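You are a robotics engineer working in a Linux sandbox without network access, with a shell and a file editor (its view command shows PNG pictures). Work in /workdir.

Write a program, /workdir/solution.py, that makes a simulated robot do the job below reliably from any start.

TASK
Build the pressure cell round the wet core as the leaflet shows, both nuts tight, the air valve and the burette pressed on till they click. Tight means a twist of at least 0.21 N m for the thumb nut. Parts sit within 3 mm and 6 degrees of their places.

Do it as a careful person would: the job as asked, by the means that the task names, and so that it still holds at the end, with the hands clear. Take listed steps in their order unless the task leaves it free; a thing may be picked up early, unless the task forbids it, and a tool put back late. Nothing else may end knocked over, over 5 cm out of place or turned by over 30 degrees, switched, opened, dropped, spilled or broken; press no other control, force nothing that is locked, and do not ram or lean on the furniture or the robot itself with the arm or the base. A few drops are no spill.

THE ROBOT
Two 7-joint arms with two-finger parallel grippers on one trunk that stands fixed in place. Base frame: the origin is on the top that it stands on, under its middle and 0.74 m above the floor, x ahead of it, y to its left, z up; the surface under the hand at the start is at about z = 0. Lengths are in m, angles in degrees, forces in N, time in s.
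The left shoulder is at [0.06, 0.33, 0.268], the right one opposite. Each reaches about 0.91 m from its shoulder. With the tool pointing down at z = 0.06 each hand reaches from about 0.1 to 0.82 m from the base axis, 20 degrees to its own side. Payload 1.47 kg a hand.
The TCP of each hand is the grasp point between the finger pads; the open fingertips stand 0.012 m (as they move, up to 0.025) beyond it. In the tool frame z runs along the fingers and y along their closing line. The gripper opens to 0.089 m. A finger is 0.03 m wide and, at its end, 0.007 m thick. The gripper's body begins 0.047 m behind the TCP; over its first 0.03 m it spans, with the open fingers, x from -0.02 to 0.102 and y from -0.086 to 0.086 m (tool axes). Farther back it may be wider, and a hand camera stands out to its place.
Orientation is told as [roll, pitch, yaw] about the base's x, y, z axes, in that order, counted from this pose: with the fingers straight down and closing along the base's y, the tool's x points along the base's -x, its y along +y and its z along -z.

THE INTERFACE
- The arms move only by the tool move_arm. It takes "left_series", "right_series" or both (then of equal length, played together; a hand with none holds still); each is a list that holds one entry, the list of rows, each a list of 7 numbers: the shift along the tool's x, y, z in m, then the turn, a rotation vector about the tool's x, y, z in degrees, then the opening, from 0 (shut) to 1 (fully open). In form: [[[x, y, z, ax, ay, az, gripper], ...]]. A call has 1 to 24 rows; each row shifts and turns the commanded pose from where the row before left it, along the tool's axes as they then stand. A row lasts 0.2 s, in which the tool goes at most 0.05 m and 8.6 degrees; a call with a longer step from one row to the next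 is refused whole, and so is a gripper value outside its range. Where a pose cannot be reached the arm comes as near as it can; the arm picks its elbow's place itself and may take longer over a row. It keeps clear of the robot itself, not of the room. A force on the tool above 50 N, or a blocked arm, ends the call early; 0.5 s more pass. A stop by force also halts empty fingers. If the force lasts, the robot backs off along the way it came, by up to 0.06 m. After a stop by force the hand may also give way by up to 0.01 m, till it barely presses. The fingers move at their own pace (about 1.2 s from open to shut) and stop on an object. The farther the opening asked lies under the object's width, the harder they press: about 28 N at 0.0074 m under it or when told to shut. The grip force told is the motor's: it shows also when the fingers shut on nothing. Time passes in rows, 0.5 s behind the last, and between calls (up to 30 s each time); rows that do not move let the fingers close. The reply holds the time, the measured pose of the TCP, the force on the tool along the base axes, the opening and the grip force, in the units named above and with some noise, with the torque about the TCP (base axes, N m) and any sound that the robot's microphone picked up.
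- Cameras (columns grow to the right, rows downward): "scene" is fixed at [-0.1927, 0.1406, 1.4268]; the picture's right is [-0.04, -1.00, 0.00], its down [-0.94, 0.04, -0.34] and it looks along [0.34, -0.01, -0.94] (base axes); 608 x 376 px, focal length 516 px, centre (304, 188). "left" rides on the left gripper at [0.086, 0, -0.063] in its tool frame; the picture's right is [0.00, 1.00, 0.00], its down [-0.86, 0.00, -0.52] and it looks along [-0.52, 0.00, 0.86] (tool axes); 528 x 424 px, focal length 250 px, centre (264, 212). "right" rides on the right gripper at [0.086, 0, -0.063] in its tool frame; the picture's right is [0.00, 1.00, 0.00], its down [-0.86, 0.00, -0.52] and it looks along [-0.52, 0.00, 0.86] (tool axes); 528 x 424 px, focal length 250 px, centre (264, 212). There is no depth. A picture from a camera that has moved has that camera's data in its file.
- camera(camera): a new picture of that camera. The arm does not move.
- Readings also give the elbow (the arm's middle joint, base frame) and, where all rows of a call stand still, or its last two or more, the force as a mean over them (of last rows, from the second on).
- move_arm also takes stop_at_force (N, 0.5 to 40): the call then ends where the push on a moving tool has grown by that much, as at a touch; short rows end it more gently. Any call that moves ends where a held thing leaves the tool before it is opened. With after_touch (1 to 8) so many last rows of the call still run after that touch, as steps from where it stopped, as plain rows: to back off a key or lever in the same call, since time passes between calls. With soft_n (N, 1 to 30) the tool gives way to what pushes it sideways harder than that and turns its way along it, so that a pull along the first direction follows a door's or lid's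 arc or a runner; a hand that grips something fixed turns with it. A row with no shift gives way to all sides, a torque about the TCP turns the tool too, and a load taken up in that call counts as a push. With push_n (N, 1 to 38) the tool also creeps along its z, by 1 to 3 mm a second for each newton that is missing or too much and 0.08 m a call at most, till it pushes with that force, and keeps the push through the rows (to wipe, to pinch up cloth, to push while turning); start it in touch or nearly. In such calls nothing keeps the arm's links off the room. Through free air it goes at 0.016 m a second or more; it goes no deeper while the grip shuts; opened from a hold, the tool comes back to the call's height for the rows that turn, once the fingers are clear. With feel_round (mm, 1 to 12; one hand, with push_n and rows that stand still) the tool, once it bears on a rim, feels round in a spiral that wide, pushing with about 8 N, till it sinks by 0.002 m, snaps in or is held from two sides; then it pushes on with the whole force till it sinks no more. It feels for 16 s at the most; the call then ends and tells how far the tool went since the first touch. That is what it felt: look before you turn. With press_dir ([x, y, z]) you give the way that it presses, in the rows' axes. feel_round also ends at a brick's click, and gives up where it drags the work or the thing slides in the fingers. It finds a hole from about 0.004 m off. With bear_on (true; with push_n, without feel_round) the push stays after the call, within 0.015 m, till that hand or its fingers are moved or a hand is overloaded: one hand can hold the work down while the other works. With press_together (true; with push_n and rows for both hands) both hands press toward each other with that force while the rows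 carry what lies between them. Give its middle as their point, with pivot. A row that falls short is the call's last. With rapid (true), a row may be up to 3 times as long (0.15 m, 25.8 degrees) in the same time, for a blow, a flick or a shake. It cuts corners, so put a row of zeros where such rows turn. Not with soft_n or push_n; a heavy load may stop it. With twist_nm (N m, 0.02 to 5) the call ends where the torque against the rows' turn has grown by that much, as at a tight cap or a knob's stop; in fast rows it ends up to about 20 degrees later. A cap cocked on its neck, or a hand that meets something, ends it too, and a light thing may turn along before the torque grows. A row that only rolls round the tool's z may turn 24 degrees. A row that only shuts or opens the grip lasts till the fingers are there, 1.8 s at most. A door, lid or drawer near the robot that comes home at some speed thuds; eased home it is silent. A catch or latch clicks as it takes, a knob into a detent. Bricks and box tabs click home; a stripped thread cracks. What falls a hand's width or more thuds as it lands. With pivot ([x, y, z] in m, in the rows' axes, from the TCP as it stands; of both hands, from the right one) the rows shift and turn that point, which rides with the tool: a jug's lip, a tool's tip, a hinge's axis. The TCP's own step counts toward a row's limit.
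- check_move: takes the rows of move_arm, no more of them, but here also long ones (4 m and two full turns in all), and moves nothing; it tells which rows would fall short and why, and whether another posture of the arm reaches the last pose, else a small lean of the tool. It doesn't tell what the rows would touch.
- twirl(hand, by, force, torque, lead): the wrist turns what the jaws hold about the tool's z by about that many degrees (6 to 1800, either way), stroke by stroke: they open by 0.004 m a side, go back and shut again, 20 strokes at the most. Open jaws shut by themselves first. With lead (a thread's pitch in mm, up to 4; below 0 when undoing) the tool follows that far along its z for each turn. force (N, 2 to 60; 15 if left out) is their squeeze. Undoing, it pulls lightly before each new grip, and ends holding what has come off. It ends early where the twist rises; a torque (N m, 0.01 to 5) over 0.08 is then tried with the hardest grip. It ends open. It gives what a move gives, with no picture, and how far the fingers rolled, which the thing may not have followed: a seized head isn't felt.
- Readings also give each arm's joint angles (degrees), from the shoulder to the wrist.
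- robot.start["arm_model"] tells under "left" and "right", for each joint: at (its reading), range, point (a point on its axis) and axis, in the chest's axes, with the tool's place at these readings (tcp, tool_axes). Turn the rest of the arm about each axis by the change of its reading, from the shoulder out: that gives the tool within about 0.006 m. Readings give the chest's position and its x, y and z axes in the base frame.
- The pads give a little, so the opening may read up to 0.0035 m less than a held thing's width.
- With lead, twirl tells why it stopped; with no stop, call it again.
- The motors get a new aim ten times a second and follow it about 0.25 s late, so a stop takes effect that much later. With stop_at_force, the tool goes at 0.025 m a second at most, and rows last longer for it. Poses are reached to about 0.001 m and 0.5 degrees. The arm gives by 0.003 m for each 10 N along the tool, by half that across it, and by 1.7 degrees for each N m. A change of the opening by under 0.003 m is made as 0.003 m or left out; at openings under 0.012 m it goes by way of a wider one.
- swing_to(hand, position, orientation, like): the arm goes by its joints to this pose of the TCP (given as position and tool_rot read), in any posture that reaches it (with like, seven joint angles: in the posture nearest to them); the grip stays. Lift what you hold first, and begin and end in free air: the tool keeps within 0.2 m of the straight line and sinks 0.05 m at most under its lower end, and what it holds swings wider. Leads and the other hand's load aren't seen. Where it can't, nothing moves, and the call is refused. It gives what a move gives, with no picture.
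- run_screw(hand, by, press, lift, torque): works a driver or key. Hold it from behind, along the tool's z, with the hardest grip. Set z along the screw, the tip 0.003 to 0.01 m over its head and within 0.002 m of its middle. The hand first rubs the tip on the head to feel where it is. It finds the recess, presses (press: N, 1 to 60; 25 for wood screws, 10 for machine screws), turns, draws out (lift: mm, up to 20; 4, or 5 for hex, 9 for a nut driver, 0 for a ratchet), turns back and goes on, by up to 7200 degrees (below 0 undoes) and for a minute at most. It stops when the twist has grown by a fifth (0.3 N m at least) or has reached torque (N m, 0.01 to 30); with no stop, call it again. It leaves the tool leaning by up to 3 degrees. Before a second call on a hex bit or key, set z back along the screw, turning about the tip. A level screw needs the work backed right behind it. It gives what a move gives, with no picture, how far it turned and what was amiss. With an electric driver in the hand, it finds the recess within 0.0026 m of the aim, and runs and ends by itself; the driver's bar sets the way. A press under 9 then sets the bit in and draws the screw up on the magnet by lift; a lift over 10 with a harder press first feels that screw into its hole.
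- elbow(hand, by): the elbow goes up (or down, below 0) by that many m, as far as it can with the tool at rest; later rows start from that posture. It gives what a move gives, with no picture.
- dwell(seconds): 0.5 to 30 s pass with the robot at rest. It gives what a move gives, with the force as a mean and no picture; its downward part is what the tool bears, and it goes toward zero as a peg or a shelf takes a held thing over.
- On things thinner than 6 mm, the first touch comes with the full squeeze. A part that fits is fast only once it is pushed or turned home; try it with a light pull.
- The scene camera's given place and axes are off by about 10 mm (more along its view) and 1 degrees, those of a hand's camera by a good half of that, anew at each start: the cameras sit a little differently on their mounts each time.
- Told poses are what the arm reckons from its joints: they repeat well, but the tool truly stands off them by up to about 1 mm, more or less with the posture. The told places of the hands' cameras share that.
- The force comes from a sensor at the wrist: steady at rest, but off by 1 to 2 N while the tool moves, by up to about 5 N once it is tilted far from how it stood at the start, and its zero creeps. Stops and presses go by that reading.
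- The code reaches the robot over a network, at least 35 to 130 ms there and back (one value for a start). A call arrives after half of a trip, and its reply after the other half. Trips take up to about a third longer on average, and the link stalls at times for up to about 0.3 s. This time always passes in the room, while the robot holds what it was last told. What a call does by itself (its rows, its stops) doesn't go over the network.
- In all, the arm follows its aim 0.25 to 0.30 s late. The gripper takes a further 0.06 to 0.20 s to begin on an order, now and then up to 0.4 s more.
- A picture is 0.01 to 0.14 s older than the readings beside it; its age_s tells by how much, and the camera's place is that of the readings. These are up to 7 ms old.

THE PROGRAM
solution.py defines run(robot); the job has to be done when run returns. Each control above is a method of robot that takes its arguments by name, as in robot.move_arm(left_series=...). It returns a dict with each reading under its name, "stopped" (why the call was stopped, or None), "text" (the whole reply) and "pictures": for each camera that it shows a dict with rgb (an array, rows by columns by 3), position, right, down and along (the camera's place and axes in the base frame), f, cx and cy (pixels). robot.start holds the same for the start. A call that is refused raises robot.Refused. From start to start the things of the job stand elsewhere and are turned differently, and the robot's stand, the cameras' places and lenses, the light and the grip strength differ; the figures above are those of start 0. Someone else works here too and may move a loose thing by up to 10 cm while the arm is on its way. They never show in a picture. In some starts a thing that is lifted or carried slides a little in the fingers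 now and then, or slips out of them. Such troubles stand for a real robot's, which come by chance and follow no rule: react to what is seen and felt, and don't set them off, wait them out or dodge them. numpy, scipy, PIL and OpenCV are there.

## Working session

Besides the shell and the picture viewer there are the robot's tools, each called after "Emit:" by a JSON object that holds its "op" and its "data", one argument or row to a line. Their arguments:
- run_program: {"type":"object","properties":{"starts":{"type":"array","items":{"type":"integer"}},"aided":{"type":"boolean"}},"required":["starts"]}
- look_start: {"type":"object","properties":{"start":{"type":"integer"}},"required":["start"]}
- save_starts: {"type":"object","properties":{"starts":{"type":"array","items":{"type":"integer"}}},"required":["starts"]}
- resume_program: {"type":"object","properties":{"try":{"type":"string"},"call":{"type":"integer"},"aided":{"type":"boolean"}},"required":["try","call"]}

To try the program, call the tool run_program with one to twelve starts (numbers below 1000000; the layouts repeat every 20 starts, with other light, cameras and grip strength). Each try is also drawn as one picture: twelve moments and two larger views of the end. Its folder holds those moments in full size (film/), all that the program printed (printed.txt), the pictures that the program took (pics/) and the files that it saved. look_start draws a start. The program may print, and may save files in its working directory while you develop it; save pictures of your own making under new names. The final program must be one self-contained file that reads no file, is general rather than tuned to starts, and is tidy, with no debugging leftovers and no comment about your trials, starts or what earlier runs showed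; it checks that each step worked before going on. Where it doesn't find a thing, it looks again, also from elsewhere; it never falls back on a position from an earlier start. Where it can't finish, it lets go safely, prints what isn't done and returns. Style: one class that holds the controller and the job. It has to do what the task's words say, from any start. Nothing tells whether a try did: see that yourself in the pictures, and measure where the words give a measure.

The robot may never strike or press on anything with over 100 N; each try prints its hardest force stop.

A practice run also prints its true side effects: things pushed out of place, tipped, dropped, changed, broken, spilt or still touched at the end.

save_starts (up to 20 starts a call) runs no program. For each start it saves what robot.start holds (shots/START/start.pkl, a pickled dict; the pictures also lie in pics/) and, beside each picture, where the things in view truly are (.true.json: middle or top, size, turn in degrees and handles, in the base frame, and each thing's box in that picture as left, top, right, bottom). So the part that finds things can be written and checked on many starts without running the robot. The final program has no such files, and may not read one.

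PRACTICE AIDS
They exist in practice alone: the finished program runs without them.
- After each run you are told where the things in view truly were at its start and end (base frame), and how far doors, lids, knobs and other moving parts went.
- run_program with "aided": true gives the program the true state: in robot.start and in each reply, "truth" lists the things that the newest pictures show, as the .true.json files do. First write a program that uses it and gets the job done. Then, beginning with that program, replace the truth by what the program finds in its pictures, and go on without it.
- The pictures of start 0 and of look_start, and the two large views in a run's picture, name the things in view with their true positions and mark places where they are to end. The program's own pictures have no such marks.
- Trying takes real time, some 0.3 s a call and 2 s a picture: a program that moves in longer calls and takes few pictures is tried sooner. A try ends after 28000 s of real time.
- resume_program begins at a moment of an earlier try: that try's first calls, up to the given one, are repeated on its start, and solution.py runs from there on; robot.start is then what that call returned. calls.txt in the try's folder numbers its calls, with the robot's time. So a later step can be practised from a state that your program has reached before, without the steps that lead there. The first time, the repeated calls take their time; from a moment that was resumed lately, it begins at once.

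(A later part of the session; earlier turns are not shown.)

```bash
cd /workdir; for r in 012 013 014 015; do echo "== $r"; cut -c1-330 runs/${r}*/printed.txt | grep -v "^go\|^swing\|^{" | tail -34; done; head -5 runs/013*/calls.txt
```

```text
== 012
grip 0.012 0.0196 28.0 [0.2, 0.0, 0.4] None
[0.02, 0.03, 0.0] []
grip 0.032 0.0317 0.1 [0.1, -0.3, 0.2] None
TRUTH [('spacer', [0.381, 0.146, 0.113], -108.0, 0), ('spacer', [0.109, 0.219, 0.005], -148.0, 0)]
refused [0.109 0.219 0.22 ] it found no way there; nothing moved
grip 0.04 0.04 0.1 [-0.1, 0.4, 0.0] None
grip 0.012 0.0121 0.0 [-0.2, 0.4, 0.0] None
[-0.12, -0.03, 0.0] []
grip 0.032 0.0319 0.1 [0.2, 1.2, 2.5] None
TRUTH [('spacer', [0.381, 0.146, 0.113], -109.0, 0), ('spacer', [0.109, 0.219, 0.005], -148.0, 0)]
grip 0.048 0.048 0.1 [-0.2, 0.5, 0.1] None
grip 0.02 0.0255 16.5 [-0.3, 0.1, 0.3] None
[-0.03, -0.04, 0.01] []
   TEXT ["right joints allow a turn about the tool's z of: [290.0, -130.0]"]
   TEXT ['fingers rolled: 350.0', 'strokes: 4', 'stopped: it turns too hard, or the strokes slip, at about 0.20 N m']
30.0 [0.3806, 0.147, 0.1462] [0.4, -0.1, 133.7] 0.0123 [-0.2, 0.4, 0.2] [-0.07, -0.04, 0.0]
TRUTH [('thumb nut', [0.273, 0.013, 0.008], -76.0, 180), ('thumb nut', [0.243, -0.042, 0.008], -68.0, 0)]
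   TEXT ['fingers rolled: 980.0', 'strokes: 6']
67.79999999999998 [0.3805, 0.1461, 0.1439] [0.1, 0.4, 57.5] 0.0123 [-0.4, 0.7, 0.0] [-0.09, -0.08, 0.0]
TRUTH [('thumb nut', [0.273, 0.013, 0.008], -76.0, 180), ('thumb nut', [0.243, -0.042, 0.008], -68.0, 0)]
grip 0.04 0.0405 0.0 [-0.3, 0.6, 0.0] None
TRUTH [('thumb nut', [0.273, 0.013, 0.008], -76.0, 180), ('thumb nut', [0.243, -0.042, 0.008], -68.0, 0)]
grip 0.048 0.0484 0.1 [-0.4, 0.7, 0.3] None
grip 0.02 0.0273 23.6 [-0.5, 0.5, 0.3] None
[-0.1, -0.04, -0.01] []
   TEXT ["right joints allow a turn about the tool's z of: [270.0, -110.0]", "stopped in row 14 (right hand): the force on the tool changed by as much as was asked; the commanded pose now lies on the row's line, as far along as the tool got"]
   TEXT ['fingers rolled: 1150.0', 'strokes: 7']
65.0 [0.4466, 0.2132, 0.1488] [0.5, 0.4, 64.7] 0.0392 [-0.4, 0.5, -0.1] [-0.06, -0.08, 0.0]
TRUTH [('thumb nut', [0.273, 0.013, 0.008], -76.0, 180), ('thumb nut', [0.447, 0.214, 0.129], -93.0, 0)]
   TEXT ['fingers rolled: 900.0', 'strokes: 6']
62.19999999999999 [0.4468, 0.2137, 0.1456] [0.4, -0.4, 64.6] 0.0392 [-0.2, 0.7, -0.1] [-0.12, -0.04, 0.01]
TRUTH [('thumb nut', [0.273, 0.013, 0.008], -76.0, 180), ('thumb nut', [0.447, 0.214, 0.126], 87.0, 0)]
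grip 0.04 0.0392 0.0 [-0.2, 0.7, -0.2] None
TRUTH [('thumb nut', [0.273, 0.013, 0.008], -76.0, 180), ('thumb nut', [0.447, 0.214, 0.126], 87.0, 0)]
== 013
foot [0.4129 0.1799 0.1234]
TRUTH [('air valve', [0.414, 0.18, 0.147], 134.0, 2)]
    140.7 [0.3997, 0.194, 0.1466] [0.2, -55.3, -45.4] 0.022 28.2 [-0.7, -0.1, 1.1] [-0.02, -0.03, 0.04] ['stopped', 'text', 'clock', 'stopped in row 11 (left hand)', 'truth', 'pictures']
   TEXT ["left joints allow a turn about the tool's z of: [230.0, -220.0]", "stopped in row 11 (left hand): the force on the tool changed by as much as was asked; the commanded pose now lies on the row's line, as far along as the tool got"]
foot [0.4138 0.1801 0.1213]
TRUTH [('air valve', [0.414, 0.18, 0.145], 134.0, 1)]
    143.7 [0.3996, 0.1942, 0.1462] [0.2, -55.8, -45.2] 0.022 28.2 [-1.0, 0.3, 3.2] [0.02, 0.0, 0.05] ['stopped', 'text', 'clock', 'stopped in row 10 (left hand)', 'truth', 'pictures']
   TEXT ["left joints allow a turn about the tool's z of: [230.0, -220.0]", "stopped in row 10 (left hand): the force on the tool changed by as much as was asked; the commanded pose now lies on the row's line, as far along as the tool got"]
foot [0.4139 0.1802 0.1211]
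TRUTH [('air valve', [0.414, 0.18, 0.145], 134.0, 1)]
grip 0.036 0.0356 0.0 [-0.5, 0.0, 0.0] None
TRUTH [('air valve', [0.414, 0.18, 0.145], 134.0, 0)]
grip 0.045 0.0451 0.1 [-0.4, 0.4, 0.2] None
WHERE burette [0.319, -0.134, 0.064] 134.0 0
grip 0 0.0165 27.5 [-0.3, 0.3, 0.2] None
TRUTH [('burette', [0.319, -0.134, 0.271], 134.0, 0)]
TRUTH [('burette', [0.339, 0.105, 0.115], -121.0, 0)]
    176.6 [0.3387, 0.1056, 0.1212] [0.2, 0.0, 45.3] 0.0165 28.2 [-0.3, 0.4, 0.8] [-0.08, -0.06, 0.0] ['stopped', 'text', 'clock', 'stopped in row 19 (right hand)', 'truth', 'pictures']
   TEXT ["right joints allow a turn about the tool's z of: [360.0, -10.0]", "stopped in row 19 (right hand): the force on the tool changed by as much as was asked; the commanded pose now lies on the row's line, as far along as the tool got"]
TRUTH [('burette', [0.339, 0.106, 0.093], -121.0, 0)]
    178.7 [0.3388, 0.1056, 0.1212] [0.1, -0.3, 45.3] 0.0165 28.2 [0.5, 0.9, 0.4] [-0.01, -0.15, 0.0] ['stopped', 'text', 'clock', 'stopped in row 7 (right hand)', 'truth', 'pictures']
   TEXT ["right joints allow a turn about the tool's z of: [360.0, -10.0]", "stopped in row 7 (right hand): the force on the tool changed by as much as was asked; the commanded pose now lies on the row's line, as far along as the tool got"]
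TRUTH [('burette', [0.339, 0.106, 0.093], -121.0, 0)]
    181.2 [0.3392, 0.1058, 0.1204] [0.0, -0.3, 45.3] 0.0165 28.1 [1.3, 1.7, -1.7] [0.06, -0.24, -0.01] ['stopped', 'text', 'clock', 'heard', 'stopped in row 9 (right hand)', 'truth', 'pictures']
   TEXT ["right joints allow a turn about the tool's z of: [360.0, -10.0]", 'heard: snap', "stopped in row 9 (right hand): the force on the tool changed by as much as was asked; the commanded pose now lies on the row's line, as far along as the tool got"]
TRUTH [('burette', [0.339, 0.106, 0.092], -121.0, 0)]
    184.3 [0.3391, 0.1059, 0.1204] [0.0, -0.4, 45.3] 0.0165 28.2 [0.3, 0.2, 0.4] [-0.04, -0.1, -0.01] ['stopped', 'text', 'clock', 'stopped in row 12 (right hand)', 'truth', 'pictures']
   TEXT ["right joints allow a turn about the tool's z of: [360.0, -10.0]", "stopped in row 12 (right hand): the force on the tool changed by as much as was asked; the commanded pose now lies on the row's line, as far along as the tool got"]
TRUTH [('burette', [0.339, 0.106, 0.092], -121.0, 0)]
    187.8 [0.3392, 0.1059, 0.1204] [0.0, -0.2, 45.2] 0.0165 28.3 [0.1, 0.4, 0.7] [-0.07, -0.07, 0.0] ['stopped', 'text', 'clock', 'stopped in row 14 (right hand)', 'truth', 'pictures']
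   TEXT ["right joints allow a turn about the tool's z of: [360.0, -10.0]", "stopped in row 14 (right hand): the force on the tool changed by as much as was asked; the commanded pose now lies on the row's line, as far along as the tool got"]
TRUTH [('burette', [0.339, 0.106, 0.092], -121.0, 0)]
grip 0.04 0.0405 0.0 [-0.4, 0.5, 0.3] None
TRUTH [('burette', [0.339, 0.106, 0.092], -121.0, 0)]
== 014
    476.0 [0.4465, 0.2131, 0.148] [0.4, 0.7, 64.5] 0.0387 0.1 [0.0, 0.9, -0.2] [-0.15, -0.02, 0.0] ['stopped', 'text', 'clock', 'fingers rolled', 'strokes', 'truth', 'pictures']
   TEXT ['fingers rolled: 1150.0', 'strokes: 7']
TRUTH [('thumb nut', [0.38, 0.147, 0.124], 12.0, 0), ('thumb nut', [0.447, 0.214, 0.129], -94.0, 0)]
    539.5 [0.4458, 0.2131, 0.1466] [0.4, 0.4, 63.9] 0.0392 0.1 [-0.3, 0.8, -0.2] [-0.11, -0.06, 0.0] ['stopped', 'text', 'clock', 'fingers rolled', 'strokes', 'truth', 'pictures']
   TEXT ['fingers rolled: 900.0', 'strokes: 6']
TRUTH [('thumb nut', [0.38, 0.147, 0.124], 15.0, 0), ('thumb nut', [0.447, 0.214, 0.127], 86.0, 0)]
    588.1 [0.4465, 0.2137, 0.1442] [0.4, -1.1, 143.9] 0.0396 0.0 [-0.1, 0.7, -0.2] [-0.1, -0.04, 0.01] ['stopped', 'text', 'clock', 'fingers rolled', 'strokes', 'truth', 'pictures']
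   TEXT ['fingers rolled: 491.0', 'strokes: 5', 'stopped: the twist at the wrist rose to the torque asked for']
TRUTH [('thumb nut', [0.38, 0.147, 0.124], 22.0, 0), ('thumb nut', [0.447, 0.214, 0.125], -45.0, 0)]
grip 0 0.0275 28.4 [-0.2, 0.5, 0.1] None
    589.7 [0.4465, 0.2137, 0.1443] [0.5, -1.2, 143.9] 0.0275 28.4 [-0.2, 0.5, 0.1] [-0.1, -0.01, 0.01] ['stopped', 'text', 'clock', 'truth', 'pictures']
   TEXT ["right joints allow a turn about the tool's z of: [90.0, -280.0]"]
    591.3 [0.4465, 0.2137, 0.1442] [0.4, -1.2, 139.9] 0.0275 28.1 [-0.3, 0.6, -0.2] [-0.1, -0.02, -0.05] ['stopped', 'text', 'clock', 'stopped in row 6 (right hand)', 'truth', 'pictures']
   TEXT ["right joints allow a turn about the tool's z of: [90.0, -290.0]", 'stopped in row 6 (right hand): the torque grew by the amount asked; the commanded pose is now the measured one']
TRUTH [('thumb nut', [0.38, 0.147, 0.124], 22.0, 0), ('thumb nut', [0.447, 0.214, 0.125], -48.0, 0)]
    592.5 [0.4465, 0.2137, 0.1442] [0.4, -1.2, 140.0] 0.0275 28.0 [-0.1, 0.4, -0.3] [-0.09, -0.02, -0.01] ['stopped', 'text', 'clock', 'truth', 'pictures']
   TEXT []
    593.6 [0.4466, 0.2136, 0.1442] [0.3, -1.2, 139.2] 0.0275 27.3 [0.0, 0.4, -0.3] [-0.06, -0.02, -0.04] ['stopped', 'text', 'clock', 'stopped in row 3 (right hand)', 'truth', 'pictures']
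   TEXT ["right joints allow a turn about the tool's z of: [90.0, -290.0]", 'stopped in row 3 (right hand): the torque grew by the amount asked; the commanded pose is now the measured one']
TRUTH [('thumb nut', [0.38, 0.147, 0.124], 23.0, 0), ('thumb nut', [0.447, 0.214, 0.125], -48.0, 0)]
    594.7 [0.4466, 0.2136, 0.1442] [0.3, -1.2, 139.3] 0.0275 27.6 [0.0, 0.2, -0.3] [-0.06, 0.0, -0.02] ['stopped', 'text', 'clock', 'truth', 'pictures']
   TEXT []
    595.9 [0.4467, 0.2135, 0.1441] [0.3, -1.2, 138.5] 0.0275 27.9 [0.2, 0.4, -0.1] [-0.09, 0.01, -0.01] ['stopped', 'text', 'clock', 'stopped in row 4 (right hand)', 'truth', 'pictures']
   TEXT ["right joints allow a turn about the tool's z of: [90.0, -290.0]", 'stopped in row 4 (right hand): the torque grew by the amount asked; the commanded pose is now the measured one']
TRUTH [('thumb nut', [0.38, 0.147, 0.124], 23.0, 0), ('thumb nut', [0.447, 0.214, 0.125], -48.0, 0)]
    597.0 [0.4467, 0.2135, 0.1441] [0.3, -1.2, 138.6] 0.0275 27.5 [0.2, 0.4, -0.3] [-0.1, -0.01, 0.0] ['stopped', 'text', 'clock', 'truth', 'pictures']
   TEXT []
    602.9 [0.4466, 0.2139, 0.1439] [0.5, -1.1, 118.7] 0.0273 27.7 [-0.2, 1.1, 0.0] [-0.1, -0.02, 0.07] ['stopped', 'text', 'clock', 'truth', 'pictures']
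   TEXT ["right joints allow a turn about the tool's z of: [70.0, -310.0]"]
TRUTH [('thumb nut', [0.38, 0.147, 0.124], 24.0, 0), ('thumb nut', [0.447, 0.214, 0.125], -49.0, 0)]
    604.0 [0.4466, 0.2139, 0.1439] [0.5, -1.1, 118.7] 0.0273 27.7 [0.1, 1.5, 0.0] [-0.1, -0.04, 0.01] ['stopped', 'text', 'clock', 'truth', 'pictures']
   TEXT []
grip 0.04 0.04 0.1 [-0.1, 0.7, 0.0] None
TRUTH [('thumb nut', [0.38, 0.147, 0.124], 24.0, 0), ('thumb nut', [0.447, 0.214, 0.125], -49.0, 0)]
== 015
left [0.02, 0.208] 135 None left hand would fall short: row 2 (row 2: joint 2, 4 at its end (1 is at the shoulder); short by 0.086 m and 0.0 degrees; another posture of the arm reaches the last pose)
left [0.075, -0.017] -180 [ 88.   3.   0. 154.   0.  23.  88.] every row is in reach
left [0.075, -0.017] -135 [ 88.   3.   0. 154.   0.  23. 133.] left hand would fall short: row 2 (row 2: the arm would meet the robot's body; short by 0.048 m and 0.0 degrees; no clear posture reaches the last pose from here)
left [0.075, -0.017] -90 None left hand would fall short: row 2 (row 2: the arm would meet the robot's body; short by 0.064 m and 0.0 degrees; no clear posture reaches the last pose from here)
left [0.075, -0.017] -45 [  88.    3.    0.  154.    0.   23. -137.] left hand would fall short: row 2 (row 2: the arm would meet the robot's body; short by 0.05 m and 0.0 degrees; no clear posture reaches the last pose from here)
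left [0.075, -0.017] 0 [ 88.   3.   0. 154.   0.  23. -92.] left hand would fall short: row 1, 2 (row 1: joint 2, 7 at its end (1 is at the shoulder); short by 0.055 m and 21.0 degrees; no clear posture reaches the last pose from here; it does with the tool turned by [0.0, 30.0, 0.0] degrees about the base axes)
left [0.075, -0.017] 45 [ 88.   3.   0. 154.   0.  23. -47.] left hand would fall short: row 1, 2 (row 1: the arm would meet the robot's body; short by 0.107 m and 57.0 degrees; no clear posture reaches the last pose from here)
left [0.075, -0.017] 90 [ 88.   3.   0. 154.   0.  23.  -2.] left hand would fall short: row 2 (row 2: the arm would meet the robot's body; short by 0.064 m and 0.0 degrees; no clear posture reaches the last pose from here)
left [0.075, -0.017] 135 [ 88.   3.   0. 154.   0.  23.  42.] left hand would fall short: row 2 (row 2: the arm would meet the robot's body; short by 0.046 m and 0.0 degrees; no clear posture reaches the last pose from here; it does with the tool turned by [30.0, 0.0, 0.0] degrees about the base axes)
grip 0.04 0.0405 0.0 [0.0, 0.2, 0.1] None
right [0.109, 0.219] -180 [ 85.  32.   0. 109.   0.  39.  85.] right hand would fall short: row 1, 2 (row 1: the arm would meet the other arm; short by 0.112 m and 35.0 degrees; no clear posture reaches the last pose from here; it does with the tool turned by [30.0, 0.0, 0.0] degrees about the base axes)
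right [0.109, 0.219] -135 [ 85.  32.   0. 109.   0.  39.  40.] right hand would fall short: row 1, 2 (row 1: the arm would meet the other arm; short by 0.116 m and 16.0 degrees; no clear posture reaches the last pose from here; it does with the tool turned by [11.0, 11.0, 0.0] degrees about the base axes)
right [0.109, 0.219] -90 [ 85.  32.   0. 109.   0.  39.  -5.] right hand would fall short: row 1, 2 (row 1: the arm would meet the other arm; short by 0.129 m and 5.0 degrees; no clear posture reaches the last pose from here; it does with the tool turned by [21.0, 21.0, 0.0] degrees about the base axes)
right [0.109, 0.219] -45 [ 85.  32.   0. 109.   0.  39. -50.] right hand would fall short: row 1, 2 (row 1: the arm would meet the other arm; short by 0.161 m and 35.0 degrees; no clear posture reaches the last pose from here; it does with the tool turned by [21.0, 21.0, 0.0] degrees about the base axes)
right [0.109, 0.219] 0 [ 85.  32.   0. 109.   0.  39. -95.] right hand would fall short: row 1, 2 (row 1: the arm would meet the other arm; short by 0.177 m and 70.0 degrees; no clear posture reaches the last pose from here; it does with the tool turned by [21.0, 21.0, 0.0] degrees about the base axes)
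right [0.109, 0.219] 45 [  85.   32.    0.  109.    0.   39. -140.] right hand would fall short: row 1, 2 (row 1: the arm would meet the other arm; short by 0.182 m and 104.0 degrees; no clear posture reaches the last pose from here; it does with the tool turned by [11.0, 11.0, 0.0] degrees about the base axes)
right [0.109, 0.219] 90 None right hand would fall short: row 1, 2 (row 1: the arm would meet the other arm; short by 0.112 m and 75.0 degrees; no clear posture reaches the last pose from here; it does with the tool turned by [11.0, 11.0, 0.0] degrees about the base axes)
right [0.109, 0.219] 135 [ 85.  32.   0. 109.   0.  39. 130.] right hand would fall short: row 1, 2 (row 1: the arm would meet the other arm; short by 0.112 m and 55.0 degrees; no clear posture reaches the last pose from here; it does with the tool turned by [11.0, 11.0, 0.0] degrees about the base axes)
right [0.02, 0.208] -180 [ 94.  30.   0. 112.   0.  38.  94.] right hand would fall short: row 1, 2 (row 1: the arm would meet the other arm; short by 0.17 m and 44.0 degrees; no clear posture reaches the last pose from here; it does with the tool turned by [30.0, 0.0, 0.0] degrees about the base axes)
right [0.02, 0.208] -135 [ 94.  30.   0. 112.   0.  38.  49.] right hand would fall short: row 1, 2 (row 1: the arm would meet the other arm; short by 0.174 m and 20.0 degrees; no clear posture reaches the last pose from here; it does with the tool turned by [15.0, 0.0, 0.0] degrees about the base axes)
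right [0.02, 0.208] -90 [ 94.  30.   0. 112.   0.  38.   4.] right hand would fall short: row 1, 2 (row 1: the arm would meet the other arm; short by 0.2 m and 7.0 degrees; no clear posture reaches the last pose from here; it does with the tool turned by [21.0, -21.0, 0.0] degrees about the base axes)
right [0.02, 0.208] -45 [ 94.  30.   0. 112.   0.  38. -41.] right hand would fall short: row 1, 2 (row 1: the arm would meet the other arm; short by 0.22 m and 39.0 degrees; no clear posture reaches the last pose from here; it does with the tool turned by [15.0, 0.0, 0.0] degrees about the base axes)
right [0.02, 0.208] 0 [ 94.  30.   0. 112.   0.  38. -86.] right hand would fall short: row 1, 2 (row 1: the arm would meet the other arm; short by 0.23 m and 75.0 degrees; no clear posture reaches the last pose from here; it does with the tool turned by [21.0, 21.0, 0.0] degrees about the base axes)
right [0.02, 0.208] 45 [  94.   30.    0.  112.    0.   38. -131.] right hand would fall short: row 1, 2 (row 1: the arm would meet the other arm; short by 0.234 m and 110.0 degrees; no clear posture reaches the last pose from here; it does with the tool turned by [15.0, 0.0, 0.0] degrees about the base axes)
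right [0.02, 0.208] 90 None right hand would fall short: row 1, 2 (row 1: the arm would meet the other arm; short by 0.176 m and 98.0 degrees; no clear posture reaches the last pose from here; it does with the tool turned by [0.0, -15.0, 0.0] degrees about the base axes)
right [0.02, 0.208] 135 [ 94.  30.   0. 112.   0.  38. 139.] right hand would fall short: row 1, 2 (row 1: the arm would meet the other arm; short by 0.177 m and 72.0 degrees; no clear posture reaches the last pose from here; it does with the tool turned by [11.0, -11.0, 0.0] degrees about the base axes)
right [0.075, -0.017] -180 [ 87.  -3.   0. 161.   0.  22.  87.] every row is in reach
right [0.075, -0.017] -135 [ 87.  -3.   0. 161.   0.  22.  42.] right hand would fall short: row 2 (row 2: the arm would meet the robot's body; short by 0.048 m and 0.0 degrees; no clear posture reaches the last pose from here)
right [0.075, -0.017] -90 [ 87.  -3.   0. 161.   0.  22.  -3.] right hand would fall short: row 2 (row 2: the arm would meet the robot's body; short by 0.066 m and 0.0 degrees; no clear posture reaches the last pose from here)
right [0.075, -0.017] -45 [ 87.  -3.   0. 161.   0.  22. -48.] right hand would fall short: row 2 (row 2: the arm would meet the robot's body; short by 0.048 m and 0.0 degrees; no clear posture reaches the last pose from here)
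right [0.075, -0.017] 0 [ 87.  -3.   0. 161.   0.  22. -93.] right hand would fall short: row 1, 2 (row 1: the arm would meet the robot's body; short by 0.029 m and 10.0 degrees; no clear posture reaches the last pose from here; it does with the tool turned by [0.0, 30.0, 0.0] degrees about the base axes)
right [0.075, -0.017] 45 [  87.   -3.    0.  161.    0.   22. -138.] right hand would fall short: row 2 (row 2: the arm would meet the robot's body; short by 0.048 m and 0.0 degrees; no clear posture reaches the last pose from here)
right [0.075, -0.017] 90 None right hand would fall short: row 2 (row 2: the arm would meet the robot's body; short by 0.066 m and 0.0 degrees; no clear posture reaches the last pose from here)
right [0.075, -0.017] 135 [ 87.  -3.   0. 161.   0.  22. 132.] right hand would fall short: row 2 (row 2: the arm would meet the robot's body; short by 0.048 m and 0.0 degrees; no clear posture reaches the last pose from here)
1 1.7 s swing_to
2 4.9 s swing_to
3 6.1 s move_arm
4 8.0 s move_arm
5 8.0 s camera
```

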